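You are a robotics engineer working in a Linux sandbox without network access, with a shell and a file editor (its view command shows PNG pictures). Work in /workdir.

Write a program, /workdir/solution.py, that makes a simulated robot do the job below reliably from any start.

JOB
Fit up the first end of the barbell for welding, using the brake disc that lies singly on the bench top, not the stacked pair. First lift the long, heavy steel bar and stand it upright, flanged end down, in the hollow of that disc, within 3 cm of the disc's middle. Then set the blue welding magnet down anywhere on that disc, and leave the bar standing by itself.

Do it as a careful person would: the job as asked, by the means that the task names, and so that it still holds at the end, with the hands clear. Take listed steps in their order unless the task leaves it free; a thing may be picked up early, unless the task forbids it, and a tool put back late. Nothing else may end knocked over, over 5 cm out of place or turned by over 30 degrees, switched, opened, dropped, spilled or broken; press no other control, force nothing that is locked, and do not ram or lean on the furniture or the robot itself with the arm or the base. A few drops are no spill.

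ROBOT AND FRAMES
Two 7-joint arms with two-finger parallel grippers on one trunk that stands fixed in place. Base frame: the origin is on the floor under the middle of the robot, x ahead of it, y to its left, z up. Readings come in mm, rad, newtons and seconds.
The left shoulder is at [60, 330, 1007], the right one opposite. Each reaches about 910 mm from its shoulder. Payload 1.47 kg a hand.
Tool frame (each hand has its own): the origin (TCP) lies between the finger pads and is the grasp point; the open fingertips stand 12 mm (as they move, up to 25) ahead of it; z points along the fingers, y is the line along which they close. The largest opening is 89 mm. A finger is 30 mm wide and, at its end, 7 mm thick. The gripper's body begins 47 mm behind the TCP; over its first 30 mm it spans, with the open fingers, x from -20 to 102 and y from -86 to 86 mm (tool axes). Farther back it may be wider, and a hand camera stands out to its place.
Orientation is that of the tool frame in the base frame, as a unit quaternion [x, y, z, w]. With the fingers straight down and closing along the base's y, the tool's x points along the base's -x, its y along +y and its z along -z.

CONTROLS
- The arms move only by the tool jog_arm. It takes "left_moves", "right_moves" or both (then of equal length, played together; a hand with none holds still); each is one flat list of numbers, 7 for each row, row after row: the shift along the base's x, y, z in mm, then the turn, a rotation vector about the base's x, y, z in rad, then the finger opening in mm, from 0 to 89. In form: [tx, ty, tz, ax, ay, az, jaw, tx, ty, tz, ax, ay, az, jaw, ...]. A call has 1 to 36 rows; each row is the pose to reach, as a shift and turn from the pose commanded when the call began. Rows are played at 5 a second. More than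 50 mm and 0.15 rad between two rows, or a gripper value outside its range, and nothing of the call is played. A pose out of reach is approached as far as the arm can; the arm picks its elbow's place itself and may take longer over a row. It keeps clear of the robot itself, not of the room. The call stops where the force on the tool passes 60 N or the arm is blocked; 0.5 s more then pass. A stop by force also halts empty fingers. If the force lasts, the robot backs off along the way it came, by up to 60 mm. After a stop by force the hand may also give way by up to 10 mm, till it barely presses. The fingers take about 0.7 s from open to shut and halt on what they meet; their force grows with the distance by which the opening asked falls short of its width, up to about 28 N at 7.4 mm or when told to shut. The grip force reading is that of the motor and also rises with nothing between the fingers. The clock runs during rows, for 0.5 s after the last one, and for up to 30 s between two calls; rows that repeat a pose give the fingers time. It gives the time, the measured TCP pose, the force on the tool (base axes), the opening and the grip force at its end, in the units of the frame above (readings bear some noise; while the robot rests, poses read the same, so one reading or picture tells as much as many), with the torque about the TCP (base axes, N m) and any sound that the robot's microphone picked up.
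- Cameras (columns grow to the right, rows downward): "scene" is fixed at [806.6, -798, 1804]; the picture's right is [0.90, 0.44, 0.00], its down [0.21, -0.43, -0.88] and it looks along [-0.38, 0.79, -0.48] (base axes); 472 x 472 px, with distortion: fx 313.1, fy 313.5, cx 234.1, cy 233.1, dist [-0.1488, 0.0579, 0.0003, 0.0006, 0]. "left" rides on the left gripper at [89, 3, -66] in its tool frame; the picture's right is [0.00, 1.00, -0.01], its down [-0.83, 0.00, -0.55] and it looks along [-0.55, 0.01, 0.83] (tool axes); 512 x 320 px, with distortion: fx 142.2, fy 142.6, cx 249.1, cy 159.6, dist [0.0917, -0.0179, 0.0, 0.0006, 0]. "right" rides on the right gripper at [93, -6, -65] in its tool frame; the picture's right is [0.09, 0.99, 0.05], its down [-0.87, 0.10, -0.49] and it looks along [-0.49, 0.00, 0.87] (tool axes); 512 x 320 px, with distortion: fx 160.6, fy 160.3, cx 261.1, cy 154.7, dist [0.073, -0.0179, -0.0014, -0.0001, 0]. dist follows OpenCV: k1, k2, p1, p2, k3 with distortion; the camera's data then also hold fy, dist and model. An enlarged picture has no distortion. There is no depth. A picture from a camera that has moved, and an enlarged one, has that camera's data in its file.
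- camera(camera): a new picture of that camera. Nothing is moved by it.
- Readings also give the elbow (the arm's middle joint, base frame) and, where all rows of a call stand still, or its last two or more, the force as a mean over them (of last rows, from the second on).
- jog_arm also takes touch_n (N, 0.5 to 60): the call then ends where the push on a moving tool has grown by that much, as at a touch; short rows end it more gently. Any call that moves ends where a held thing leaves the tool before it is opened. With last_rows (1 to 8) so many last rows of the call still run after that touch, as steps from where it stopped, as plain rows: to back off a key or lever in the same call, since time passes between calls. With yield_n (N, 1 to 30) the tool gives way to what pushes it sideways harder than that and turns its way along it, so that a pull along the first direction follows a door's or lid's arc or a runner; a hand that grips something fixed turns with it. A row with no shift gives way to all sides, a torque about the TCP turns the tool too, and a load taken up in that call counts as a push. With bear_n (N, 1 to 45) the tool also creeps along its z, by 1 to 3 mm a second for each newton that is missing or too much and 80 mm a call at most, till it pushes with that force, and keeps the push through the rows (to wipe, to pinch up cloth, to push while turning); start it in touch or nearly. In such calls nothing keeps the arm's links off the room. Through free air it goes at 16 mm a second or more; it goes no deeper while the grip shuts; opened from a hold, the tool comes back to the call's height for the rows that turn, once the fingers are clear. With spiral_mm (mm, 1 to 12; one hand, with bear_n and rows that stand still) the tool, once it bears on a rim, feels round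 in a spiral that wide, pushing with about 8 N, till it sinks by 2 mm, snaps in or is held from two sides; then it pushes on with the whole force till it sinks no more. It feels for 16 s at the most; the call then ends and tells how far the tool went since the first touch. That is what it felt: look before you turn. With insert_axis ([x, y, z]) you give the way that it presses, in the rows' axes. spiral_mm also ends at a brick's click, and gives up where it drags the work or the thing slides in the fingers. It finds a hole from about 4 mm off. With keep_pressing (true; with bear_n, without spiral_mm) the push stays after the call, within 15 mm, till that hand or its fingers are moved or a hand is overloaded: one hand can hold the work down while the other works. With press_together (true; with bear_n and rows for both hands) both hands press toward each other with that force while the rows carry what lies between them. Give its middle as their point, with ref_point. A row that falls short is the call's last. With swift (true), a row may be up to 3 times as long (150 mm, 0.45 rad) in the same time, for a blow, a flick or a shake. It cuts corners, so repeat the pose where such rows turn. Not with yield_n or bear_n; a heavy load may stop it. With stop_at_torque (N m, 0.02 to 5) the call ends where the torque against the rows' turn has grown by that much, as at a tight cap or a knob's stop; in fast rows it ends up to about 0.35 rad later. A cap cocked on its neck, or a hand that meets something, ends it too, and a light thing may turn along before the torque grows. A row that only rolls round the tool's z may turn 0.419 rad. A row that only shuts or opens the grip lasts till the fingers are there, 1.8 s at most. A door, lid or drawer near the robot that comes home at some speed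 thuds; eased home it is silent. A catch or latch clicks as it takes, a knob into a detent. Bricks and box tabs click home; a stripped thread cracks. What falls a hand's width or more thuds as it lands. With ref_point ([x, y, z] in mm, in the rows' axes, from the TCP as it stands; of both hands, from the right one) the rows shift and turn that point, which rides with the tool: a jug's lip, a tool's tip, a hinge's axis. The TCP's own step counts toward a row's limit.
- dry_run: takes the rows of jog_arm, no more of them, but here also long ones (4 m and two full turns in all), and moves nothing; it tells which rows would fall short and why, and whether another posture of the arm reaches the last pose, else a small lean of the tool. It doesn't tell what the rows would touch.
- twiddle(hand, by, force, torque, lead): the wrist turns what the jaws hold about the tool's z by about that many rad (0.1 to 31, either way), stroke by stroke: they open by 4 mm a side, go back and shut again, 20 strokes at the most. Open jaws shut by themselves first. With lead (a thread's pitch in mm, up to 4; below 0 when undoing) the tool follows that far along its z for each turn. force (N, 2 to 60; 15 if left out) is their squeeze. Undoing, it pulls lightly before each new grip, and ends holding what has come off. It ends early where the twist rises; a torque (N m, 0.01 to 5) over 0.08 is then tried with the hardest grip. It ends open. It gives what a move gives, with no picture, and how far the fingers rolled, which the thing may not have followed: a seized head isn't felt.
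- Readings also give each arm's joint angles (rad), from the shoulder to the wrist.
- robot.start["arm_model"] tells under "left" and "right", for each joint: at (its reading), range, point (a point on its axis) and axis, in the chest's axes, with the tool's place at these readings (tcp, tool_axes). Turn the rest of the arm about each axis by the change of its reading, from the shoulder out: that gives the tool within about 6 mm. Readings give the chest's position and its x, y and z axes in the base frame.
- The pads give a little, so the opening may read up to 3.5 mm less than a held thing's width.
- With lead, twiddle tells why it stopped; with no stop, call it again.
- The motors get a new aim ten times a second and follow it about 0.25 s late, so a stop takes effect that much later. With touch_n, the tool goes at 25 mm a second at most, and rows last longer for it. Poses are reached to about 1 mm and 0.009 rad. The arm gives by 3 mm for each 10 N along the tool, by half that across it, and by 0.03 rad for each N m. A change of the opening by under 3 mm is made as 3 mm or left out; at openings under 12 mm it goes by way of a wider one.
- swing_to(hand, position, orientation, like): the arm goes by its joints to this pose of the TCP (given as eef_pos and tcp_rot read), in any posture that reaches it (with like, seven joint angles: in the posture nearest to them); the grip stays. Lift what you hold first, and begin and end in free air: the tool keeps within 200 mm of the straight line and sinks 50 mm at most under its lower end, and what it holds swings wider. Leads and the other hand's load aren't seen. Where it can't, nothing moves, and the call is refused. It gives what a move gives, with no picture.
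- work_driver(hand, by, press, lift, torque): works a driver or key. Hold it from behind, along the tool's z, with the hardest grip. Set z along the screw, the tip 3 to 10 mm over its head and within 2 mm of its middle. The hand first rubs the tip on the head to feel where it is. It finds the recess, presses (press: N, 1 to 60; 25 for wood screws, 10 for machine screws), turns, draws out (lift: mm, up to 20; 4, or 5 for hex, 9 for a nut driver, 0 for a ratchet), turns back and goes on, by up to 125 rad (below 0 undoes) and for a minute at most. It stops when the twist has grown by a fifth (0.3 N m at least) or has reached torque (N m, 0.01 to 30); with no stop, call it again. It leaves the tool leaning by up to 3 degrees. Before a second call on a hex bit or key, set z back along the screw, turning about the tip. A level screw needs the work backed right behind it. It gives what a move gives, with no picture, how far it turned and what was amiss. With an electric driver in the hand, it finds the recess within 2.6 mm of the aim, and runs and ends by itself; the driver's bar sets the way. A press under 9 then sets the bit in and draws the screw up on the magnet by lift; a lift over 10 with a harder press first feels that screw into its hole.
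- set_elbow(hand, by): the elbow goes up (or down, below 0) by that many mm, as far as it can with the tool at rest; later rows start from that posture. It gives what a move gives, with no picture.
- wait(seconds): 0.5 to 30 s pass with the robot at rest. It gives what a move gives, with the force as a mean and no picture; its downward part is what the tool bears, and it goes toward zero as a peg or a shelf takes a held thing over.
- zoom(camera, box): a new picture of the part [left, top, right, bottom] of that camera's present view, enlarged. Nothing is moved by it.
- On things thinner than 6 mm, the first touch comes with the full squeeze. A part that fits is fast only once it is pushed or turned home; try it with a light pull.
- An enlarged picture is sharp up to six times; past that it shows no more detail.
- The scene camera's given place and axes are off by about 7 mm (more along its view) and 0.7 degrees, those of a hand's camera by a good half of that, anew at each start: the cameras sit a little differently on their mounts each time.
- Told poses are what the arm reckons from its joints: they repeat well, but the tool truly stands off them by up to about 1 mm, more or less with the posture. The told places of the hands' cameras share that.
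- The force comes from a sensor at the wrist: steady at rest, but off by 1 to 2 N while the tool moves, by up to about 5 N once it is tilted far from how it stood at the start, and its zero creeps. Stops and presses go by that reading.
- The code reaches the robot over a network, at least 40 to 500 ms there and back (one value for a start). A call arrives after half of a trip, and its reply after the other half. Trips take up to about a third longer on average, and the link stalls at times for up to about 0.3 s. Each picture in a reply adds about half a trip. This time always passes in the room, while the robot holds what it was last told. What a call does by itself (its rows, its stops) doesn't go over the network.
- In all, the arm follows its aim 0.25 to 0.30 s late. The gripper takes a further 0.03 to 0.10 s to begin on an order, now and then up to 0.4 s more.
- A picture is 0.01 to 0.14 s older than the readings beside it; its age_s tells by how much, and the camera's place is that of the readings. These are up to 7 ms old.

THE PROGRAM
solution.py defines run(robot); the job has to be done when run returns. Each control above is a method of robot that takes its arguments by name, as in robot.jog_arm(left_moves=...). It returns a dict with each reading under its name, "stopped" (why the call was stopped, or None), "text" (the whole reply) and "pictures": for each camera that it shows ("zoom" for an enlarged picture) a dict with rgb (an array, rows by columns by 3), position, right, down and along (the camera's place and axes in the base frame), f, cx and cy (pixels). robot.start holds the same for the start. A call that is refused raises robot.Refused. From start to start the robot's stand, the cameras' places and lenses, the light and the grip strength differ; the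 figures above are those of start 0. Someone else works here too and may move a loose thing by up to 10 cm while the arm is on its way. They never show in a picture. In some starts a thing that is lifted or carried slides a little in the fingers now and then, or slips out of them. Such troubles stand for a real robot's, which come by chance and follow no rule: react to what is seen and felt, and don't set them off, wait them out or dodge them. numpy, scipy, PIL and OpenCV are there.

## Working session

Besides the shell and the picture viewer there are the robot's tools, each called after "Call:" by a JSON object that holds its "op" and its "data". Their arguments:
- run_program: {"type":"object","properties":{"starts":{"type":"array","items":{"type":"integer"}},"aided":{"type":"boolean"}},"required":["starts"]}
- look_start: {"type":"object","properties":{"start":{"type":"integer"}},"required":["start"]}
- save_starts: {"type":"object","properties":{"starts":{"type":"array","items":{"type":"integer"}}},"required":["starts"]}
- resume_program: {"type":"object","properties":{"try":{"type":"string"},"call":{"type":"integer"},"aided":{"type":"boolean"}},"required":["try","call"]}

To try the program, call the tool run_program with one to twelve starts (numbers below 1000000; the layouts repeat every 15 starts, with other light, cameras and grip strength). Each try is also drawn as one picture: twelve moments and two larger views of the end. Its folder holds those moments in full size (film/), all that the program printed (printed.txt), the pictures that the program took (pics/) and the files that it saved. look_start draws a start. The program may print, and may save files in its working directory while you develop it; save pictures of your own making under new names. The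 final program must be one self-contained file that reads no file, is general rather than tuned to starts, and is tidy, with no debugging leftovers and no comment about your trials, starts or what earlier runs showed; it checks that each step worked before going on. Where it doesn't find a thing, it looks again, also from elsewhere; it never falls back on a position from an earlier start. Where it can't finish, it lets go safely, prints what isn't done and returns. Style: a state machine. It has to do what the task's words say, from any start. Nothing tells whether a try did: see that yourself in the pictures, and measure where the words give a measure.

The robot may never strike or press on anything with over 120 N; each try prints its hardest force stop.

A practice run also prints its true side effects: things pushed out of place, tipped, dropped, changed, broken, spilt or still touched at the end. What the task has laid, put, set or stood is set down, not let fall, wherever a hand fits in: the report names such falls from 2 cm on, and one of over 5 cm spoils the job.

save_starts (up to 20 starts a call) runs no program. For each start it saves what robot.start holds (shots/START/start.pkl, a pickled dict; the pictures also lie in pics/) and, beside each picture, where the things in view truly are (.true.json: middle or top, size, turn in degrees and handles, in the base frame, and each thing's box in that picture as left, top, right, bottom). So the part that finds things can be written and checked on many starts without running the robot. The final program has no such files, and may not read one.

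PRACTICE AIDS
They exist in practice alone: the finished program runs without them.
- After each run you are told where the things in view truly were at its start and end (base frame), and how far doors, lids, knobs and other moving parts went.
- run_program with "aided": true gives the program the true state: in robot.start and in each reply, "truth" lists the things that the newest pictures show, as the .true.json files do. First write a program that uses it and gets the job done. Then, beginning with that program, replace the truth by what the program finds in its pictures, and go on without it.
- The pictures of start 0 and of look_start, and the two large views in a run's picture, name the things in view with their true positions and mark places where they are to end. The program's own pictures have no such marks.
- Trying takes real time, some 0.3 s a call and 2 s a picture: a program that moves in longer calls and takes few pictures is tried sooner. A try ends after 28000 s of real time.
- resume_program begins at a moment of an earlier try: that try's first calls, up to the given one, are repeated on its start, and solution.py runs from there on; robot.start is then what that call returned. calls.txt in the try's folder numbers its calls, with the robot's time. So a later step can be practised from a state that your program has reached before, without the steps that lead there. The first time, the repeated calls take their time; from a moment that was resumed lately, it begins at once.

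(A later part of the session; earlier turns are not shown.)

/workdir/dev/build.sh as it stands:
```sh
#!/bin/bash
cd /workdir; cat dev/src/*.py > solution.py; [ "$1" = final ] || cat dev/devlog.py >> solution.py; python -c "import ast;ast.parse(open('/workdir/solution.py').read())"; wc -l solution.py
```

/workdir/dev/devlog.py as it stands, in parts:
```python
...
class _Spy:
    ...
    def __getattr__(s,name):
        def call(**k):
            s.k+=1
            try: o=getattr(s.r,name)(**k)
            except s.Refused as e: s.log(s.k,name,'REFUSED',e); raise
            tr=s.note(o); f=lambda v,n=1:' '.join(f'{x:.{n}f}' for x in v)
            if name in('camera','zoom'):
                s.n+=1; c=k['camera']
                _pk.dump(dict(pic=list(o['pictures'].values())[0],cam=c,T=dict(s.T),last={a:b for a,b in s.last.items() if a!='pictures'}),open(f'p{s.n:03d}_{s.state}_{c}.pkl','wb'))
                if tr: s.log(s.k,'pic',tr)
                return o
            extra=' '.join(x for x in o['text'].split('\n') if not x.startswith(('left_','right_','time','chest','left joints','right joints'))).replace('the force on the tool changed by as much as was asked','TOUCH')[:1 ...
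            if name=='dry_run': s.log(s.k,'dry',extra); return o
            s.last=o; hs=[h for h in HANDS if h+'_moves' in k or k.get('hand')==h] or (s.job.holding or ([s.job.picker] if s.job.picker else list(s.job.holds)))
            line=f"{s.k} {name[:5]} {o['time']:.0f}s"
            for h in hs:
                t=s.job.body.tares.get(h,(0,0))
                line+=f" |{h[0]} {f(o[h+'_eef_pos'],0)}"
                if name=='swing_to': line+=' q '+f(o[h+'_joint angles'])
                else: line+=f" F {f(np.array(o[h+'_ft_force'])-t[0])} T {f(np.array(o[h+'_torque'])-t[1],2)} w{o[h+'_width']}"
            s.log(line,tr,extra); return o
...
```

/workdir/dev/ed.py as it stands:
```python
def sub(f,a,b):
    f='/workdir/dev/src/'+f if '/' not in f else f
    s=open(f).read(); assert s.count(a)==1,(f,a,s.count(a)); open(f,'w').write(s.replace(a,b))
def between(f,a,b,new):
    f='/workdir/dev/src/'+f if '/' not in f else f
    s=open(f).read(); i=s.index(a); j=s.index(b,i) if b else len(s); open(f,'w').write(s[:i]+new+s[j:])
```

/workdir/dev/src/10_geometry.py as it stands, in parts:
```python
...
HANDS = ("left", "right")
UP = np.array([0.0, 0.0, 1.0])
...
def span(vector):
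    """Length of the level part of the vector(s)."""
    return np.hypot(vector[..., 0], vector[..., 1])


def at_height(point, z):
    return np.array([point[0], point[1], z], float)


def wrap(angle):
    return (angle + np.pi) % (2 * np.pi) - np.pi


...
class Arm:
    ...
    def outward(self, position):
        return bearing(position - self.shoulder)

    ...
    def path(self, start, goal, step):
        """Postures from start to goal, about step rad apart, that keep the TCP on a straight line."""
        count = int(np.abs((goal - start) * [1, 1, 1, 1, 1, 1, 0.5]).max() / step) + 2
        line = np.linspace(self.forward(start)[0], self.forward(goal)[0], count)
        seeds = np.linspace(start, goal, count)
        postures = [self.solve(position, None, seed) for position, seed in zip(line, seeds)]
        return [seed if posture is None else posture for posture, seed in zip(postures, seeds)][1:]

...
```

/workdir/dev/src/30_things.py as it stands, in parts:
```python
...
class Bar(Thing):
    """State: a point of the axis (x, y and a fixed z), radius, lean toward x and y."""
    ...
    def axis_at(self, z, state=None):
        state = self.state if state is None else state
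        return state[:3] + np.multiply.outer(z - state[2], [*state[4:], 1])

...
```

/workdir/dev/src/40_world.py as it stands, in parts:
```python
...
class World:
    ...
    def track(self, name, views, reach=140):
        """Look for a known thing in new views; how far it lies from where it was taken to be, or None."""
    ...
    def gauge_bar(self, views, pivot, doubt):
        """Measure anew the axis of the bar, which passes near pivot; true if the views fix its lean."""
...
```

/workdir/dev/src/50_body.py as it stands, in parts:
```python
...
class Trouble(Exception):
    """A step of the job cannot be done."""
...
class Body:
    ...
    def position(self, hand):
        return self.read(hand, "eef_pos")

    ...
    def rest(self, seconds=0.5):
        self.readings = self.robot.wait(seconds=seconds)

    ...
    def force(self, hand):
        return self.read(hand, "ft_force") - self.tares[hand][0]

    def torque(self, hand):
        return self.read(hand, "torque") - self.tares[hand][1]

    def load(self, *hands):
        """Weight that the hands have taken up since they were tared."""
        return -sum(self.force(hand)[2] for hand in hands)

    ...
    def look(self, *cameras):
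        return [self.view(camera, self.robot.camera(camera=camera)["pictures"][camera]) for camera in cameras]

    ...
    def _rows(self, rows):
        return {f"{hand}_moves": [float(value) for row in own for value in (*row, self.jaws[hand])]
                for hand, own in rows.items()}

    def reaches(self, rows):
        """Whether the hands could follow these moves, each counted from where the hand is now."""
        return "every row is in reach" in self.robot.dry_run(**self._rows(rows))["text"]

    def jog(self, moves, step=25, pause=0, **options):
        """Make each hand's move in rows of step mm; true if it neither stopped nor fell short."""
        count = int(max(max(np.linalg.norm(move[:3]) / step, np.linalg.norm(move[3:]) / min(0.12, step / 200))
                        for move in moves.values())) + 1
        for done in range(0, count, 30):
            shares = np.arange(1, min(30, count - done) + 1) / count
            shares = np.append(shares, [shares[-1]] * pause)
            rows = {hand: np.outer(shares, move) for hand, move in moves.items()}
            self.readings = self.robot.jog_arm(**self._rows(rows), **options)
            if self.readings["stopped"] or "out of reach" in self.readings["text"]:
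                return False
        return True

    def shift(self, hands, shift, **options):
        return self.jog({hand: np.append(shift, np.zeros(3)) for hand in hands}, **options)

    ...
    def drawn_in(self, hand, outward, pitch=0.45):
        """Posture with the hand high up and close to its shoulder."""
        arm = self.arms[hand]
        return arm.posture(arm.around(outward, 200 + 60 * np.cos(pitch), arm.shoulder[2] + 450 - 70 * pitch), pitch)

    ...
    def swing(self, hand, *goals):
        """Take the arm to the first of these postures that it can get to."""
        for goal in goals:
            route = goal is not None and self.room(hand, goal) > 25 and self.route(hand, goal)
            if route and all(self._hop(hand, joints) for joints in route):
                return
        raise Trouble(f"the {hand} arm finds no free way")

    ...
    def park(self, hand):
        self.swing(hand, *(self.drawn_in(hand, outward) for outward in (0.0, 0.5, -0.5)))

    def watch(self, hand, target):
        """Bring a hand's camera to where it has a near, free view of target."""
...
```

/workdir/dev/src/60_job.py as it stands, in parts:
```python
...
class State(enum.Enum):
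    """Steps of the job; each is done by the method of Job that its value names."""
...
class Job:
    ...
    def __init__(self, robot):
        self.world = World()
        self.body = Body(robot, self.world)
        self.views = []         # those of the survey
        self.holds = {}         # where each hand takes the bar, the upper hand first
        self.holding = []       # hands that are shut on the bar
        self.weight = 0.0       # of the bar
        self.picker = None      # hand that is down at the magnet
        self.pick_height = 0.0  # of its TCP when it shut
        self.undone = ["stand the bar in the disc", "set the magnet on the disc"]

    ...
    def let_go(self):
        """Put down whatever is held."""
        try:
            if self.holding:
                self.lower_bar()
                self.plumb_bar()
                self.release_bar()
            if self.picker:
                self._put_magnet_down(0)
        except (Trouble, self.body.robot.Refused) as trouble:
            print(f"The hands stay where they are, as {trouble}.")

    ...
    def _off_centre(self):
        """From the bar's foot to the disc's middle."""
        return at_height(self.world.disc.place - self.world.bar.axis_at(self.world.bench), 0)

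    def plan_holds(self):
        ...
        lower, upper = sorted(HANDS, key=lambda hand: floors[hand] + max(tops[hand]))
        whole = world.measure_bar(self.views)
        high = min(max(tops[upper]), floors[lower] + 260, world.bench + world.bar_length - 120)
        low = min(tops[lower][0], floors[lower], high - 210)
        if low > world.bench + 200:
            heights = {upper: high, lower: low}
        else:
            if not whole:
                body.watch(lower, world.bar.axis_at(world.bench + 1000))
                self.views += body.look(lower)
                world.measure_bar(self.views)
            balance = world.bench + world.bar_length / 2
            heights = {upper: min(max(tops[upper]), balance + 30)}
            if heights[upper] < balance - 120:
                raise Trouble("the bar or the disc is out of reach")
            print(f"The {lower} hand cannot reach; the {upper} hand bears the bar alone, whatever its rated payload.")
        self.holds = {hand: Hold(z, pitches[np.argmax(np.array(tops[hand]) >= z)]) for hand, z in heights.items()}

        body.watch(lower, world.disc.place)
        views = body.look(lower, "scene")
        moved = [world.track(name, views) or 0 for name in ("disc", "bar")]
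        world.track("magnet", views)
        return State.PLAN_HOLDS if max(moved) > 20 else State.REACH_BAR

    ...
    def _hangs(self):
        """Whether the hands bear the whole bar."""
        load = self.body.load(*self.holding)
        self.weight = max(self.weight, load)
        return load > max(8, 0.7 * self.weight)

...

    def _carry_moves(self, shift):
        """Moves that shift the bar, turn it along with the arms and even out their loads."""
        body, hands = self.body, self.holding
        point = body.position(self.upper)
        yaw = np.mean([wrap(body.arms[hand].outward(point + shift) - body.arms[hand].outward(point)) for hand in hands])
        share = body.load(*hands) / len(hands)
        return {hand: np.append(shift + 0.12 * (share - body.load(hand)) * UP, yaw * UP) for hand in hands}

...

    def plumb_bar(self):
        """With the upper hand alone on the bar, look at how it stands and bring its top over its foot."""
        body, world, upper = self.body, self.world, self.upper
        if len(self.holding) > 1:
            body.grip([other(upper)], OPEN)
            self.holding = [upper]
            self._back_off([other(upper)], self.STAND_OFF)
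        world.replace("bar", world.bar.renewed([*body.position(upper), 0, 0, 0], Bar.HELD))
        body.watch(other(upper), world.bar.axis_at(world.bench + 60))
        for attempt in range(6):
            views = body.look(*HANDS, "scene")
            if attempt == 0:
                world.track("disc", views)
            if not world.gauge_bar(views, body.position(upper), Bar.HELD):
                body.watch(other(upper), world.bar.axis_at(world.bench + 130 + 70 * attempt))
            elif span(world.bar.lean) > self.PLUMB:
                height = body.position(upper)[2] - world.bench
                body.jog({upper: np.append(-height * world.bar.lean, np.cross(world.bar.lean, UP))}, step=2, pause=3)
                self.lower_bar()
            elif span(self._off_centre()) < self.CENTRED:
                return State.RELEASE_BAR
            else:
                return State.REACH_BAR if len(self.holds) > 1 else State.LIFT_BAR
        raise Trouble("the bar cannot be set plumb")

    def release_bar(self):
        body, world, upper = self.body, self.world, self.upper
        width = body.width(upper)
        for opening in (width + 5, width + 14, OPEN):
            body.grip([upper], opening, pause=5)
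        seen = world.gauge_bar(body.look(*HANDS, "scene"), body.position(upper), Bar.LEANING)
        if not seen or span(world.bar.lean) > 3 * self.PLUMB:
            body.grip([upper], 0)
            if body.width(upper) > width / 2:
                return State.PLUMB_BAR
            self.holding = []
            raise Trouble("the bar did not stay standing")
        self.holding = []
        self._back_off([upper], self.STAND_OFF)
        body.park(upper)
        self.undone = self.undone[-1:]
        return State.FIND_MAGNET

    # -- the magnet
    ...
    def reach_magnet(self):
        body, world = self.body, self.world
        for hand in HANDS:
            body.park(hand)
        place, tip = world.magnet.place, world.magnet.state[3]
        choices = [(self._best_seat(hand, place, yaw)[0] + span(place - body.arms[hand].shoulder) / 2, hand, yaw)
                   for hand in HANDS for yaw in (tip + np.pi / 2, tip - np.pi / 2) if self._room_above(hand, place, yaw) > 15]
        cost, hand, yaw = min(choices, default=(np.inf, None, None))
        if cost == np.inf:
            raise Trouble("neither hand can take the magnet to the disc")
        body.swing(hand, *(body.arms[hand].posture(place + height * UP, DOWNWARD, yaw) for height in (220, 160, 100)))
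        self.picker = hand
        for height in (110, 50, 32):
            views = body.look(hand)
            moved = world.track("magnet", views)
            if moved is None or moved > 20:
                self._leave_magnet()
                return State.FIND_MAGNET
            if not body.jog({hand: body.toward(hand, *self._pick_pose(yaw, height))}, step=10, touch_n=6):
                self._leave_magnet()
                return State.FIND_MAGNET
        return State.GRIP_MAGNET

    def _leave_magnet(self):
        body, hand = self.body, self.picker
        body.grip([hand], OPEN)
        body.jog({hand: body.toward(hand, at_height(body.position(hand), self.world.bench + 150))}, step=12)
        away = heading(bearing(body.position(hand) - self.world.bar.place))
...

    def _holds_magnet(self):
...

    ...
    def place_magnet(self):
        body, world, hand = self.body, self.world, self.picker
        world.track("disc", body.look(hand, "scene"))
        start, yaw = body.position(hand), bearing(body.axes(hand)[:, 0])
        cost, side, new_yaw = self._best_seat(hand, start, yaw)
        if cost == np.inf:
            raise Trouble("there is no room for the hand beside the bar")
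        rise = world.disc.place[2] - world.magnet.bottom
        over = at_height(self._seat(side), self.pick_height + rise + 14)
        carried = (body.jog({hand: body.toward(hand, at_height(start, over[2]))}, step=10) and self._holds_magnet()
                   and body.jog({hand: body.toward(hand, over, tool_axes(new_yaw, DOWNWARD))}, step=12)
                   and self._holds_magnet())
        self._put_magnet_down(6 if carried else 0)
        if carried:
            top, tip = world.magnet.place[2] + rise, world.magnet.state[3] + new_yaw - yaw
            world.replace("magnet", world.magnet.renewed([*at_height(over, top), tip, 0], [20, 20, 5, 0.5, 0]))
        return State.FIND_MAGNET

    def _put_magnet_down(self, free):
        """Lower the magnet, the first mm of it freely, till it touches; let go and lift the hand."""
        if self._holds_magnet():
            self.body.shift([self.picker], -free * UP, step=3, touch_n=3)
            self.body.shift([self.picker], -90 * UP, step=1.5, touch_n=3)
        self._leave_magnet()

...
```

```bash
cd /workdir; python - <<'E'
import sys; sys.path.insert(0,'dev')
from ed import *
f='60_job.py'
sub(f,"""                body.watch(lower, world.bar.axis_at(world.bench + 1000))
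""","""                body.swing(lower, body.drawn_in(lower, body.arms[lower].outward(world.bar.place), -0.7))
""")
between(f,"    def _carry_moves(","    def plumb_bar",'''    def _carry_moves(self, shift, tilt=0 * UP):
        """Moves that shift and tilt the bar, turn it along with the arms and even out their loads."""
        body, hands = self.body, self.holding
        pivot, share = body.position(self.upper), body.load(*hands) / len(hands)
        yaw = np.mean([wrap(body.arms[hand].outward(pivot + shift) - body.arms[hand].outward(pivot)) for hand in hands])
        return {hand: np.append(shift + np.cross(tilt, body.position(hand) - pivot) + 0.12 * (share - body.load(hand)) * UP,
                                tilt + yaw * UP) for hand in hands}

    def _take_aim(self):
        """Look at the disc again, and set the hanging bar plumb."""
        body, world = self.body, self.world
        views = body.look(*HANDS, "scene")
        world.track("disc", views)
        if world.gauge_bar(views, body.position(self.upper), Bar.HELD) and span(world.bar.lean) > self.PLUMB:
            body.jog(self._carry_moves(0 * UP, np.cross(world.bar.lean, UP)), step=1, pause=3)

    def _caught(self, ahead):
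        """Whether a lasting moment on the hands tells that something holds the foot back."""
        body = self.body
        for _ in range(3):
            moment = sum(body.torque(hand) + np.cross(body.position(hand) - body.position(self.upper), body.force(hand)) / 1000
                         for hand in self.holding)
            if moment @ np.cross(UP, ahead) < 0.35 + 0.2 * len(self.holding):
                return False
            body.rest()
        return True

    def carry_bar(self):
        """Take the bar over the disc's middle; if it slides till its foot meets something, stop early."""
        body, world = self.body, self.world
        stride = 20 if len(self.holding) == 1 else 60
        for short in (60, 0):
            self._take_aim()
            for count in range(40):
                way = at_height(world.disc.place - body.position(self.upper), 0)
                if span(way) < short + 2:
                    break
                if count == 0 and not body.reaches(self._carry_moves(way)):
                    return State.LOWER_BAR
                ahead = way / span(way)
                if not body.jog(self._carry_moves(ahead * min(stride, span(way) - short)), step=5, pause=3, touch_n=6):
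                    body.rest()
                if not self._hangs():
                    return State.LOWER_BAR
                if self._caught(ahead):
                    body.jog(self._carry_moves(-30 * ahead), step=5, pause=3)
                    return State.LOWER_BAR
        return State.LOWER_BAR

    def lower_bar(self):
        """Set the foot down on whatever is under it."""
        body, touched = self.body, False
        for _ in range(24):
            above = body.position(self.upper)[2] - self.holds[self.upper].z
            if body.load(*self.holding) < 6:
                self.world.bar_raised = 0.0
                return State.PLUMB_BAR
            if above < -80:
                break
            if touched or not self._hangs():
                touched = not body.jog(self._carry_moves(-1.3 * UP), pause=3)
            else:
                depth, step = (above - 18, 4) if above > 25 else (30, 1.5)
                touched = not body.jog(self._carry_moves(-depth * UP), step=step, touch_n=6)
                body.rest()
        raise Trouble("the bar finds no footing")

''')
sub(f,"""            elif span(self._off_centre()) < self.CENTRED:
                return State.RELEASE_BAR
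""","""            elif span(self._off_centre()) < self.CENTRED:
                return State.RELEASE_BAR
            elif span(self._off_centre()) > 1.4 * world.disc.radius and span(world.disc.place - self.aim) > 20:
                return State.RELEASE_BAR
""")
sub(f,"""        body.park(upper)
""","""        body.park(upper)
        if span(self._off_centre()) > self.TOLERANCE - 5:
            return State.PLAN_HOLDS
""")
sub(f,"""        self.holding = []       # hands""","""        self.aim = None         # place of the disc for which the holds were chosen
        self.holding = []       # hands""")
sub(f,"""
        body.watch(lower, world.disc.place)
""","""        self.aim = world.disc.place

        body.watch(lower, world.disc.place)
""")
sub(f,"self._put_magnet_down(6 if carried else 0)","self._put_magnet_down()")
sub(f,"self._put_magnet_down(0)","self._put_magnet_down()")
between(f,"    def _put_magnet_down","        self._leave_magnet()\n\n    # -- the result",'''    def _put_magnet_down(self):
        """Lower the magnet till it touches, let go and lift the hand."""
        if self._holds_magnet():
            self.body.shift([self.picker], -90 * UP, step=1.2, touch_n=3)
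''')
between('50_body.py',"    def reaches(","    def jog(",'''    def reaches(self, moves):
        rows = self._rows({hand: [move] for hand, move in moves.items()})
        return "every row is in reach" in self.robot.dry_run(**rows)["text"]

''')
sub('dev/devlog.py',"'TOUCH')[:150]","'TOUCH').split('; the commanded pose now')[0][:150]")
E
python dev/t_plan.py 14 | cut -c1-130; bash dev/build.sh
```

```text
14
   ready 8 246 [ 0.25 -1.06  0.    1.98 -0.    1.09  0.  ] [ 0.25 -1.06  0.    1.98  0.    1.09  0.  ]
The right hand cannot reach; the left hand bears the bar alone, whatever its rated payload.
   {'left': (597, -0.25)}
   watch 6 79 [ 0.25 -1.06  0.    1.98 -0.    1.09  0.  ] [ 1.14 -0.32  0.    2.36 -0.   -0.49  0.  ]
   standoff 3 132 [-1.14 -0.89  0.    1.97  0.    0.24 -0.  ] [ 1.14 -0.32  0.    2.36 -0.   -0.49  0.  ]
   watch 3 90 [-0.67 -0.23  0.09  1.55  0.12 -0.01 -0.1 ] [ 1.14  0.21  0.    1.63  0.   -0.11  0.  ]
   park 3 73 [-0.5  -1.06  0.    1.98 -0.    1.09  0.  ] [ 1.14  0.21  0.    1.63  0.   -0.11  0.  ]
   mag left 7 73 [-0.07  0.45  0.    0.83 -0.    1.86 -1.53] [ 0.   -1.06  0.    1.98  0.    1.09  0.  ]
   -1.47 [-9.22 -1.12 -1.52] 36.69321919903018 0.4267137050628662
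1405 solution.py
```

Call:
{"op": "run_program", "data": {"starts": [13,5,12,14,9,26], "aided": true}}

```text
start 13: the program ran to its end; ended at 156 s after 114 calls; force stops 0; side effects: none; picture: runs/012_start13/film.png
truly, at the start (base frame, mm): steel barbell bar middle [473.0, 220.0, 1213.0], turned -92.0 degrees; rusty disc hub top [513.0, -14.0, 778.0], turned -104.0 degrees; welding magnet middle [390.0, -210.0, 779.0], turned -92.0 degrees; brake disc middle [513.0, -14.0, 792.0], turned -92.0 degrees
truly, at the end (base frame, mm): steel barbell bar middle [502.0, -19.0, 1219.0], turned -117.0 degrees; rusty disc hub top [513.0, -14.0, 778.0], turned -104.0 degrees; welding magnet middle [480.0, -95.0, 819.0], turned -78.0 degrees; brake disc middle [513.0, -14.0, 792.0], turned -92.0 degrees
truly, parts that move: thumb screw turns from 0 (shut) to 720 (open) degrees: 0 at the start, 0 to 0 on the way, 0 at the end; front hinge leaf turns from 0 (shut) to 180 (open) degrees: -0 at the start, -0 to -0 on the way, -0 at the end; back hinge leaf turns from 0 (shut) to 180 (open) degrees: -0 at the start, -0 to -0 on the way, -0 at the end; top drawer slides from 0 (shut) to 350 (open) mm: 0 at the start, 0 to 0 on the way, 0 at the end; second drawer slides from 0 (shut) to 350 (open) mm: 0 at the start, 0 to 0 on the way, 0 at the end
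Done: the bar stands 11 mm from the disc's middle, the magnet lies on the disc.
su plho reba grba liba caba loba plba loba reba fima rema grma plma fima in

start 5: the program ran to its end; ended at 175 s after 117 calls; force stops 0; side effects: none; picture: runs/012_start5/film.png
truly, at the start (base frame, mm): steel barbell bar middle [580.0, 164.0, 1520.0], turned -90.0 degrees; rusty disc hub top [636.0, -103.0, 975.0], turned -102.0 degrees; welding magnet middle [505.0, -334.0, 976.0], turned -90.0 degrees; brake disc middle [636.0, -103.0, 993.0], turned -90.0 degrees; welding gauntlet middle [534.0, 398.0, 983.0]; welding gauntlet middle [586.0, 550.0, 983.0]; lid middle [725.0, -421.0, 1100.0], turned 64.0 degrees; spanner middle [455.0, 309.0, 823.0], turned 6.0 degrees; spanner middle [455.0, 368.0, 823.0], turned 3.0 degrees; cross screwdriver middle [466.0, 225.0, 835.0], turned -2.0 degrees; top drawer middle [469.0, 182.0, 843.0], slid to 62.6 (shut 0.0, open 403.0); flat screwdriver middle [466.0, 161.0, 837.0], turned 3.0 degrees
truly, at the end (base frame, mm): steel barbell bar middle [634.0, -104.0, 1528.0], turned -112.0 degrees; rusty disc hub top [636.0, -103.0, 975.0], turned -102.0 degrees; welding magnet middle [576.0, -181.0, 1025.0], turned -92.0 degrees; brake disc middle [636.0, -103.0, 993.0], turned -90.0 degrees
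truly, parts that move: top drawer slides from 0 (shut) to 403 (open) mm: 62.6 at the start, 62.6 to 62.6 on the way, 62.6 at the end; front hinge leaf turns from 0 (shut) to 180 (open) degrees: -0 at the start, -0 to -0 on the way, -0 at the end; thumb screw turns from 0 (shut) to 720 (open) degrees: 0 at the start, 0 to 0 on the way, 0 at the end; back hinge leaf turns from 0 (shut) to 180 (open) degrees: -0 at the start, -0 to -0 on the way, -0 at the end
Done: the bar stands 2 mm from the disc's middle, the magnet lies on the disc.
su plho reba grba liba caba loba plba reba fima rema grma plma fima in

start 12: the program ran to its end; ended at 269 s after 194 calls; force stops 0; side effects: none; picture: runs/012_start12/film.png
truly, at the start (base frame, mm): steel barbell bar middle [585.0, 540.0, 1516.0], turned -84.0 degrees; rusty disc hub top [669.0, 276.0, 972.0], turned -96.0 degrees; welding magnet middle [560.0, 30.0, 972.0], turned -84.0 degrees; brake disc middle [669.0, 276.0, 989.0], turned -84.0 degrees
truly, at the end (base frame, mm): steel barbell bar middle [673.0, 266.0, 1524.0], turned -104.0 degrees; rusty disc hub top [669.0, 276.0, 972.0], turned -96.0 degrees; welding magnet middle [587.0, 205.0, 1022.0], turned -81.0 degrees; brake disc middle [669.0, 276.0, 989.0], turned -84.0 degrees
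truly, parts that move: top drawer slides from 0 (shut) to 408 (open) mm: 0 at the start, 0 to 0 on the way, 0 at the end
The right hand cannot reach; the left hand bears the bar alone, whatever its rated payload.
Stopped, as the right arm finds no free way. Not done: the last check.
su plho reba grba liba caba loba plba loba liba caba loba plba loba liba loba plba liba caba loba plba loba reba fima rema grma plma fima in

start 14: the program ran to its end; ended at 229 s after 199 calls; force stops 0; side effects: bar is still touched; picture: runs/012_start14/film.png
truly, at the start (base frame, mm): steel barbell bar middle [250.0, 739.0, 1566.0], turned -39.0 degrees; rusty disc hub top [495.0, 615.0, 1006.0], turned -51.0 degrees; welding magnet middle [593.0, 366.0, 1006.0], turned -39.0 degrees; brake disc middle [495.0, 615.0, 1024.0], turned -39.0 degrees
truly, at the end (base frame, mm): steel barbell bar middle [476.0, 605.0, 1573.0], turned -52.0 degrees; rusty disc hub top [495.0, 615.0, 1006.0], turned -51.0 degrees; welding magnet middle [593.0, 366.0, 1006.0], turned -39.0 degrees; brake disc middle [495.0, 615.0, 1024.0], turned -39.0 degrees
The right hand cannot reach; the left hand bears the bar alone, whatever its rated payload.
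Stopped, as the bar cannot be set plumb. Not done: stand the bar in the disc; set the magnet on the disc.
The hands stay where they are, as the bar cannot be set plumb.
su plho reba grba liba caba loba plba loba liba loba plba loba liba loba plba liba caba loba plba loba reba plba loba plba

start 9: the program ran to its end; ended at 190 s after 108 calls; force stops 0; side effects: none; picture: runs/012_start9/film.png
truly, at the start (base frame, mm): steel barbell bar middle [480.0, 276.0, 1435.0], turned -96.0 degrees; rusty disc hub top [503.0, 28.0, 921.0], turned -108.0 degrees; welding magnet middle [360.0, -167.0, 921.0], turned -96.0 degrees; brake disc middle [503.0, 28.0, 937.0], turned -96.0 degrees; oil can middle [607.0, -314.0, 1011.0], turned 175.0 degrees; welding gauntlet middle [463.0, 493.0, 928.0]; steel practice plate middle [482.0, -460.0, 917.0], turned -84.0 degrees; large steel washer middle [562.0, -149.0, 916.0], turned -137.0 degrees; steel practice plate middle [560.0, -522.0, 917.0], turned -101.0 degrees; top drawer middle [438.0, 298.0, 796.0], slid to 0.0 (shut 0.0, open 367.0)
truly, at the end (base frame, mm): steel barbell bar middle [504.0, 27.0, 1441.0], turned -118.0 degrees; rusty disc hub top [503.0, 28.0, 921.0], turned -108.0 degrees; welding magnet middle [442.0, -38.0, 968.0], turned -100.0 degrees; brake disc middle [503.0, 28.0, 937.0], turned -96.0 degrees
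truly, parts that move: top drawer slides from 0 (shut) to 367 (open) mm: 0 at the start, 0 to 0 on the way, 0 at the end; front hinge leaf turns from 0 (shut) to 180 (open) degrees: -0 at the start, -0 to -0 on the way, -0 at the end; thumb screw turns from 0 (shut) to 720 (open) degrees: 0 at the start, 0 to 0 on the way, 0 at the end; back hinge leaf turns from 0 (shut) to 180 (open) degrees: -0 at the start, -0 to -0 on the way, -0 at the end
Stopped, as the left arm finds no free way. Not done: the last check.
su plho reba grba liba caba loba plba reba fima rema grma plma fima in

start 26: the program ran to its end; ended at 163 s after 111 calls; force stops 0; side effects: none; picture: runs/012_start26/film.png
truly, at the start (base frame, mm): steel barbell bar middle [509.0, 364.0, 1323.0], turned -90.0 degrees; rusty disc hub top [564.0, 105.0, 849.0], turned -102.0 degrees; welding magnet middle [438.0, -118.0, 850.0], turned -90.0 degrees; brake disc middle [564.0, 105.0, 864.0], turned -90.0 degrees; lid middle [797.0, 226.0, 994.0], turned 39.0 degrees
truly, at the end (base frame, mm): steel barbell bar middle [780.0, 101.0, 1269.0], turned -115.0 degrees; rusty disc hub top [564.0, 105.0, 849.0], turned -102.0 degrees; welding magnet middle [502.0, 23.0, 893.0], turned -70.0 degrees; brake disc middle [564.0, 105.0, 864.0], turned -90.0 degrees
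truly, parts that move: front hinge leaf turns from 0 (shut) to 180 (open) degrees: -0 at the start, -0 to -0 on the way, -0 at the end; top drawer slides from 0 (shut) to 390 (open) mm: 0 at the start, 0 to 0 on the way, 0 at the end; thumb screw turns from 0 (shut) to 720 (open) degrees: 0 at the start, 0 to 0 on the way, 0 at the end; back hinge leaf turns from 0 (shut) to 180 (open) degrees: -0 at the start, -0 to -0 on the way, -0 at the end
Stopped, as the bar is no longer seen in its place. Not done: leave the bar standing in the disc.
su plho reba grba liba caba loba plba reba fima rema grma plma fima in
```

```bash
cd /workdir && ls runs | tail -20 && wc -l dev/src/* && cat dev/src/60_job.py
```

```text
008_start0
008_start11
008_start13
009_start0
009_start11
009_start13
010_start12
010_start14
010_start16
010_start28
010_start29
010_start5
011_start0
011_start13
012_start12
012_start13
012_start14
012_start26
012_start5
012_start9
  144 dev/src/10_geometry.py
  111 dev/src/20_view.py
  289 dev/src/30_things.py
  188 dev/src/40_world.py
  148 dev/src/50_body.py
  460 dev/src/60_job.py
 1340 total


# ------------------------------------------------------------------ the job

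class State(enum.Enum):
    """Steps of the job; each is done by the method of Job that its value names."""

    SURVEY = "survey"
    PLAN_HOLDS = "plan_holds"
    REACH_BAR = "reach_bar"
    GRIP_BAR = "grip_bar"
    LIFT_BAR = "lift_bar"
    CARRY_BAR = "carry_bar"
    LOWER_BAR = "lower_bar"
    PLUMB_BAR = "plumb_bar"
    RELEASE_BAR = "release_bar"
    FIND_MAGNET = "find_magnet"
    REACH_MAGNET = "reach_magnet"
    GRIP_MAGNET = "grip_magnet"
    PLACE_MAGNET = "place_magnet"
    INSPECT = "inspect"
    DONE = None


Hold = collections.namedtuple("Hold", "z pitch")


class Job:
    VISITS = 7          # to one state, before the job is given up
    STAND_OFF = 160     # distance from the bar at which a hand begins and ends its straight approach
    CLEARANCE = 40      # of the carried bar's foot above the disc's rim
    PLUMB = 0.009       # lean in rad up to which the bar may be let go
    CENTRED = 16        # distance from the disc's middle up to which the flange lies flat in the hollow
    TOLERANCE = 30      # the same, as the job allows it

    def __init__(self, robot):
        self.world = World()
        self.body = Body(robot, self.world)
        self.views = []         # those of the survey
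        self.holds = {}         # where each hand takes the bar, the upper hand first
        self.aim = None         # place of the disc for which the holds were chosen
        self.holding = []       # hands that are shut on the bar
        self.weight = 0.0       # of the bar
        self.picker = None      # hand that is down at the magnet
        self.pick_height = 0.0  # of its TCP when it shut
        self.undone = ["stand the bar in the disc", "set the magnet on the disc"]

    def run(self):
        state, visits = State.SURVEY, collections.Counter()
        try:
            while state is not State.DONE:
                visits[state] += 1
                if visits[state] > self.VISITS:
                    raise Trouble(f"step {state.name} keeps failing")
                state = getattr(self, state.value)()
        except (Trouble, self.body.robot.Refused) as trouble:
            print(f"Stopped, as {trouble}. Not done: {'; '.join(self.undone) or 'the last check'}.")
            self.let_go()

    def let_go(self):
        """Put down whatever is held."""
        try:
            if self.holding:
                self.lower_bar()
                self.plumb_bar()
                self.release_bar()
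            if self.picker:
                self._put_magnet_down()
        except (Trouble, self.body.robot.Refused) as trouble:
            print(f"The hands stay where they are, as {trouble}.")

    # -- looking round

    def survey(self):
        body, world = self.body, self.world
        if not self.views:
            self.views = [body.view(*entry) for entry in body.readings["pictures"].items()]
            body.jog({hand: body.toward(hand, arm.around(arm.outward(body.position(hand)), 200, arm.shoulder[2] + 340))
                      for hand, arm in body.arms.items()})
            self.views += body.look(*HANDS)
            world.find_all(self.views)
        for inward, pitch in ((0.25, 0.45), (-0.45, 0.45), (0.6, 0.2), (0.0, 0.9)):
            for hand, side in zip(HANDS, (-1, 1)):
                body.swing(hand, body.drawn_in(hand, side * inward, pitch), body.drawn_in(hand, 0.0, 0.9))
            views = body.look(*HANDS, "scene")
            self.views += views
            for name in ("bar", "disc", "magnet"):
                if getattr(world, name):
                    world.track(name, views)
            missing = world.find_all(self.views[-9:])
            if not missing:
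                return State.PLAN_HOLDS
        raise Trouble(f"the {' and the '.join(missing)} cannot be found")

    # -- the bar

    @property
    def upper(self):
        return next(iter(self.holds))

    def _lift(self):
        return self.world.disc.place[2] - self.world.bench + self.CLEARANCE

    def _off_centre(self):
        """From the bar's foot to the disc's middle."""
        return at_height(self.world.disc.place - self.world.bar.axis_at(self.world.bench), 0)

    def plan_holds(self):
        """Choose where to take the bar: with both hands, unless one cannot reach."""
        body, world = self.body, self.world
        pitches = (0.0, -0.25, -0.5)
        floors, tops = {}, {}
        for hand, arm in body.arms.items():
            near, far = sorted(span(thing.place - arm.shoulder) for thing in (world.bar, world.disc))
            floors[hand] = max(arm.heights(near - self.STAND_OFF, 0.0)[0], world.bench + 340)
            tops[hand] = [arm.heights(far, pitch)[1] - self._lift() for pitch in pitches]
        lower, upper = sorted(HANDS, key=lambda hand: floors[hand] + max(tops[hand]))
        whole = world.measure_bar(self.views)
        high = min(max(tops[upper]), floors[lower] + 260, world.bench + world.bar_length - 120)
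        low = min(tops[lower][0], floors[lower], high - 210)
        if low > world.bench + 200:
            heights = {upper: high, lower: low}
        else:
            if not whole:
                body.swing(lower, body.drawn_in(lower, body.arms[lower].outward(world.bar.place), -0.7))
                self.views += body.look(lower)
                world.measure_bar(self.views)
            balance = world.bench + world.bar_length / 2
            heights = {upper: min(max(tops[upper]), balance + 30)}
            if heights[upper] < balance - 120:
                raise Trouble("the bar or the disc is out of reach")
            print(f"The {lower} hand cannot reach; the {upper} hand bears the bar alone, whatever its rated payload.")
        self.holds = {hand: Hold(z, pitches[np.argmax(np.array(tops[hand]) >= z)]) for hand, z in heights.items()}
        self.aim = world.disc.place

        body.watch(lower, world.disc.place)
        views = body.look(lower, "scene")
        moved = [world.track(name, views) or 0 for name in ("disc", "bar")]
        world.track("magnet", views)
        return State.PLAN_HOLDS if max(moved) > 20 else State.REACH_BAR

    def _hold_pose(self, hand, gap):
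        """Pose of the hand that far short of its hold on the bar."""
        point = self.world.bar.axis_at(self.holds[hand].z)
        outward = self.body.arms[hand].outward(point)
        return point - gap * heading(outward), tool_axes(outward, self.holds[hand].pitch)

    def _back_off(self, hands, distance):
        body = self.body
        body.jog({hand: body.toward(hand, body.position(hand) - distance * heading(bearing(body.axes(hand)[:, 2])))
                  for hand in hands}, step=15)

    def reach_bar(self):
        body, world = self.body, self.world
        hands = [hand for hand in self.holds if hand not in self.holding]
        for hand in reversed(hands):
            body.swing(hand, body.arms[hand].posture(self._hold_pose(hand, self.STAND_OFF)[0], self.holds[hand].pitch))
        gaps = (self.STAND_OFF, 95, 45, 0)
        for gap, closer in zip(gaps, gaps[1:]):
            views = body.look(*HANDS)
            moved = world.track("bar", views)
            if moved is None:
                moved = world.track("bar", views + body.look("scene"))
            if not self.holding and (moved is None or moved > 15):
                self._back_off(hands, self.STAND_OFF - gap)
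                if moved is None:
                    return State.SURVEY
                return State.PLAN_HOLDS
            if not body.jog({hand: body.toward(hand, *self._hold_pose(hand, closer)) for hand in hands}, step=12):
                self._back_off(hands, self.STAND_OFF - gap)
                return State.REACH_BAR
        return State.GRIP_BAR

    def grip_bar(self):
        body, width = self.body, 2 * self.world.bar.radius
        hands = [hand for hand in self.holds if hand not in self.holding]
        body.tare(hands)
        body.grip(hands, width + 12)
        body.grip(hands, 0)
        if any(abs(body.width(hand) - width) > 6 for hand in hands):
            body.grip(hands, OPEN)
            self._back_off(hands, self.STAND_OFF)
            return State.REACH_BAR
        self.holding = list(self.holds)
        return State.LIFT_BAR

    def _hangs(self):
        """Whether the hands bear the whole bar."""
        load = self.body.load(*self.holding)
        self.weight = max(self.weight, load)
        return load > max(8, 0.7 * self.weight)

    def lift_bar(self):
        body, world, upper = self.body, self.world, self.upper
        slid = body.position(upper)[2] - self.holds[upper].z
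        if slid > 15:
            body.grip([upper], body.width(upper) + (8 if len(self.holding) > 1 else -1))
            body.shift([upper], -slid * UP, step=4)
            body.grip([upper], 0)
        on_disc = span(self._off_centre()) < world.disc.radius
        lift = self.CLEARANCE if on_disc else self._lift()
        world.bar_raised = self._lift()
        lifted = body.shift(self.holding, 12 * UP, step=3) and body.shift(self.holding, (lift - 12) * UP, step=8, pause=3)
        return State.CARRY_BAR if self._hangs() and lifted else State.LOWER_BAR

    def _carry_moves(self, shift, tilt=0 * UP):
        """Moves that shift and tilt the bar, turn it along with the arms and even out their loads."""
        body, hands = self.body, self.holding
        pivot, share = body.position(self.upper), body.load(*hands) / len(hands)
        yaw = np.mean([wrap(body.arms[hand].outward(pivot + shift) - body.arms[hand].outward(pivot)) for hand in hands])
        return {hand: np.append(shift + np.cross(tilt, body.position(hand) - pivot) + 0.12 * (share - body.load(hand)) * UP,
                                tilt + yaw * UP) for hand in hands}

    def _take_aim(self):
        """Look at the disc again, and set the hanging bar plumb."""
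        body, world = self.body, self.world
        views = body.look(*HANDS, "scene")
        world.track("disc", views)
        if world.gauge_bar(views, body.position(self.upper), Bar.HELD) and span(world.bar.lean) > self.PLUMB:
            body.jog(self._carry_moves(0 * UP, np.cross(world.bar.lean, UP)), step=1, pause=3)

    def _caught(self, ahead):
        """Whether a lasting moment on the hands tells that something holds the foot back."""
        body = self.body
        for _ in range(3):
            moment = sum(body.torque(hand) + np.cross(body.position(hand) - body.position(self.upper), body.force(hand)) / 1000
                         for hand in self.holding)
            if moment @ np.cross(UP, ahead) < 0.35 + 0.2 * len(self.holding):
                return False
            body.rest()
        return True

    def carry_bar(self):
        """Take the bar over the disc's middle; if it slides till its foot meets something, stop early."""
        body, world = self.body, self.world
        stride = 20 if len(self.holding) == 1 else 60
        for short in (60, 0):
            self._take_aim()
            for count in range(40):
                way = at_height(world.disc.place - body.position(self.upper), 0)
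                if span(way) < short + 2:
                    break
                if count == 0 and not body.reaches(self._carry_moves(way)):
                    return State.LOWER_BAR
                ahead = way / span(way)
                if not body.jog(self._carry_moves(ahead * min(stride, span(way) - short)), step=5, pause=3, touch_n=6):
                    body.rest()
                if not self._hangs():
                    return State.LOWER_BAR
                if self._caught(ahead):
                    body.jog(self._carry_moves(-30 * ahead), step=5, pause=3)
                    return State.LOWER_BAR
        return State.LOWER_BAR

    def lower_bar(self):
        """Set the foot down on whatever is under it."""
        body, touched = self.body, False
        for _ in range(24):
            above = body.position(self.upper)[2] - self.holds[self.upper].z
            if body.load(*self.holding) < 6:
                self.world.bar_raised = 0.0
                return State.PLUMB_BAR
            if above < -80:
                break
            if touched or not self._hangs():
                touched = not body.jog(self._carry_moves(-1.3 * UP), pause=3)
            else:
                depth, step = (above - 18, 4) if above > 25 else (30, 1.5)
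                touched = not body.jog(self._carry_moves(-depth * UP), step=step, touch_n=6)
                body.rest()
        raise Trouble("the bar finds no footing")

    def plumb_bar(self):
        """With the upper hand alone on the bar, look at how it stands and bring its top over its foot."""
        body, world, upper = self.body, self.world, self.upper
        if len(self.holding) > 1:
            body.grip([other(upper)], OPEN)
            self.holding = [upper]
            self._back_off([other(upper)], self.STAND_OFF)
        world.replace("bar", world.bar.renewed([*body.position(upper), 0, 0, 0], Bar.HELD))
        body.watch(other(upper), world.bar.axis_at(world.bench + 60))
        for attempt in range(6):
            views = body.look(*HANDS, "scene")
            if attempt == 0:
                world.track("disc", views)
            if not world.gauge_bar(views, body.position(upper), Bar.HELD):
                body.watch(other(upper), world.bar.axis_at(world.bench + 130 + 70 * attempt))
            elif span(world.bar.lean) > self.PLUMB:
                height = body.position(upper)[2] - world.bench
                body.jog({upper: np.append(-height * world.bar.lean, np.cross(world.bar.lean, UP))}, step=2, pause=3)
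                self.lower_bar()
            elif span(self._off_centre()) < self.CENTRED:
                return State.RELEASE_BAR
            elif span(self._off_centre()) > 1.4 * world.disc.radius and span(world.disc.place - self.aim) > 20:
                return State.RELEASE_BAR
            else:
                return State.REACH_BAR if len(self.holds) > 1 else State.LIFT_BAR
        raise Trouble("the bar cannot be set plumb")

    def release_bar(self):
        body, world, upper = self.body, self.world, self.upper
        width = body.width(upper)
        for opening in (width + 5, width + 14, OPEN):
            body.grip([upper], opening, pause=5)
        seen = world.gauge_bar(body.look(*HANDS, "scene"), body.position(upper), Bar.LEANING)
        if not seen or span(world.bar.lean) > 3 * self.PLUMB:
            body.grip([upper], 0)
            if body.width(upper) > width / 2:
                return State.PLUMB_BAR
            self.holding = []
            raise Trouble("the bar did not stay standing")
        self.holding = []
        self._back_off([upper], self.STAND_OFF)
        body.park(upper)
        if span(self._off_centre()) > self.TOLERANCE - 5:
            return State.PLAN_HOLDS
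        self.undone = self.undone[-1:]
        return State.FIND_MAGNET

    # -- the magnet

    def _magnet_on_disc(self):
        magnet, disc = self.world.magnet, self.world.disc
        return span(magnet.place - disc.place) < disc.radius and abs(magnet.bottom - disc.place[2]) < 20

    def find_magnet(self):
        """Find the magnet again, wherever it has got to."""
        body, world = self.body, self.world
        views = body.look(*HANDS, "scene")
        found = world.track("magnet", views, reach=40) is not None or world.find_magnet(views)
        for hand in sorted(HANDS, key=lambda hand: span(world.magnet.place - body.arms[hand].shoulder)):
            if not found:
                body.park(other(hand))
                body.watch(hand, world.magnet.place)
                views += body.look(*HANDS, "scene")
                found = world.find_magnet(views)
        if not found:
            raise Trouble("the magnet cannot be found")
        return State.INSPECT if self._magnet_on_disc() else State.REACH_MAGNET

    def _seat(self, side):
        """Middle of the disc's flat ring on that side."""
        disc = self.world.disc
        return disc.place + heading(side) * disc.radius * (1 + Disc.HOLLOW) / 2

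    def _room_above(self, hand, point, yaw):
        """Room for the arm while its fingers come straight down on point."""
        postures = [self.body.arms[hand].posture(point + height * UP, DOWNWARD, yaw) for height in (15, 100)]
        return min(-np.inf if joints is None else self.body.room(hand, joints) for joints in postures)

    def _best_seat(self, hand, start, yaw):
        """Cost, side of the disc and tool yaw for setting down what the hand holds at start with that yaw."""
        choices = [(np.inf, None, None)]
        arm, nearest = self.body.arms[hand], bearing(start - self.world.disc.place)
        for side, askew in itertools.product(nearest + np.linspace(-1.2, 1.2, 9), (0, 0.4, -0.4)):
            seat, twist = self._seat(side), wrap(side + askew - yaw)
            roll = wrap(yaw - arm.outward(start)) + twist + wrap(arm.outward(start) - arm.outward(seat))
            room = self._room_above(hand, seat, yaw + twist) if abs(roll) < 3.1 else 0
            if room > 15:
                choices.append((span(seat - start) + 60 * abs(twist) - 6 * min(room, 30), side, yaw + twist))
        return min(choices, key=lambda choice: choice[0])

    def _pick_pose(self, yaw, height):
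        """Pose above the magnet that closes from its back to its tip, turned as little as may be from yaw."""
        magnet = self.world.magnet
        yaw += wrap(2 * (magnet.state[3] + np.pi / 2 - yaw)) / 2
        return at_height(magnet.place, magnet.bottom + height), tool_axes(yaw, DOWNWARD)

    def reach_magnet(self):
        body, world = self.body, self.world
        for hand in HANDS:
            body.park(hand)
        place, tip = world.magnet.place, world.magnet.state[3]
        choices = [(self._best_seat(hand, place, yaw)[0] + span(place - body.arms[hand].shoulder) / 2, hand, yaw)
                   for hand in HANDS for yaw in (tip + np.pi / 2, tip - np.pi / 2) if self._room_above(hand, place, yaw) > 15]
        cost, hand, yaw = min(choices, default=(np.inf, None, None))
        if cost == np.inf:
            raise Trouble("neither hand can take the magnet to the disc")
        body.swing(hand, *(body.arms[hand].posture(place + height * UP, DOWNWARD, yaw) for height in (220, 160, 100)))
        self.picker = hand
        for height in (110, 50, 32):
            views = body.look(hand)
            moved = world.track("magnet", views)
            if moved is None or moved > 20:
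                self._leave_magnet()
                return State.FIND_MAGNET
            if not body.jog({hand: body.toward(hand, *self._pick_pose(yaw, height))}, step=10, touch_n=6):
                self._leave_magnet()
                return State.FIND_MAGNET
        return State.GRIP_MAGNET

    def _leave_magnet(self):
        body, hand = self.body, self.picker
        body.grip([hand], OPEN)
        body.jog({hand: body.toward(hand, at_height(body.position(hand), self.world.bench + 150))}, step=12)
        away = heading(bearing(body.position(hand) - self.world.bar.place))
        body.shift([hand], 70 * away + 50 * UP)
        self.picker = None

    def _holds_magnet(self):
        return abs(self.body.width(self.picker) - self.world.magnet.state[4]) < 9

    def grip_magnet(self):
        """Touch the bench beside the magnet, rise by what the fingers lengthen as they shut, and shut them."""
        body, hand = self.body, self.picker
        touched = not body.shift([hand], -36 * UP, step=2, touch_n=4)
        if touched and body.position(hand)[2] < self.world.magnet.bottom + 22:
            body.shift([hand], 10 * UP, step=5)
            self.pick_height = body.position(hand)[2]
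            body.tare([hand])
            body.grip([hand], 0, pause=1)
            body.shift([hand], 10 * UP, step=3, pause=3)
            if self._holds_magnet():
                return State.PLACE_MAGNET
        self._leave_magnet()
        return State.FIND_MAGNET

    def place_magnet(self):
        body, world, hand = self.body, self.world, self.picker
        world.track("disc", body.look(hand, "scene"))
        start, yaw = body.position(hand), bearing(body.axes(hand)[:, 0])
        cost, side, new_yaw = self._best_seat(hand, start, yaw)
        if cost == np.inf:
            raise Trouble("there is no room for the hand beside the bar")
        rise = world.disc.place[2] - world.magnet.bottom
        over = at_height(self._seat(side), self.pick_height + rise + 14)
        carried = (body.jog({hand: body.toward(hand, at_height(start, over[2]))}, step=10) and self._holds_magnet()
                   and body.jog({hand: body.toward(hand, over, tool_axes(new_yaw, DOWNWARD))}, step=12)
                   and self._holds_magnet())
        self._put_magnet_down()
        if carried:
            top, tip = world.magnet.place[2] + rise, world.magnet.state[3] + new_yaw - yaw
            world.replace("magnet", world.magnet.renewed([*at_height(over, top), tip, 0], [20, 20, 5, 0.5, 0]))
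        return State.FIND_MAGNET

    def _put_magnet_down(self):
        """Lower the magnet till it touches, let go and lift the hand."""
        if self._holds_magnet():
            self.body.shift([self.picker], -90 * UP, step=1.2, touch_n=3)
        self._leave_magnet()

    # -- the result

    def inspect(self):
        body, world = self.body, self.world
        self.undone = []
        for hand in HANDS:
            body.park(hand)
        views = body.look(*HANDS, "scene")
        world.track("disc", views)
        standing = world.track("bar", views) is not None and span(world.bar.lean) < 3 * self.PLUMB
        if not standing or span(self._off_centre()) > self.TOLERANCE:
            self.undone = ["leave the bar standing in the disc"]
            raise Trouble("the bar is no longer seen in its place")
        print(f"Done: the bar stands {span(self._off_centre()):.0f} mm from the disc's middle, the magnet lies on the disc.")
        return State.DONE


def run(robot):
    Job(robot).run()
```

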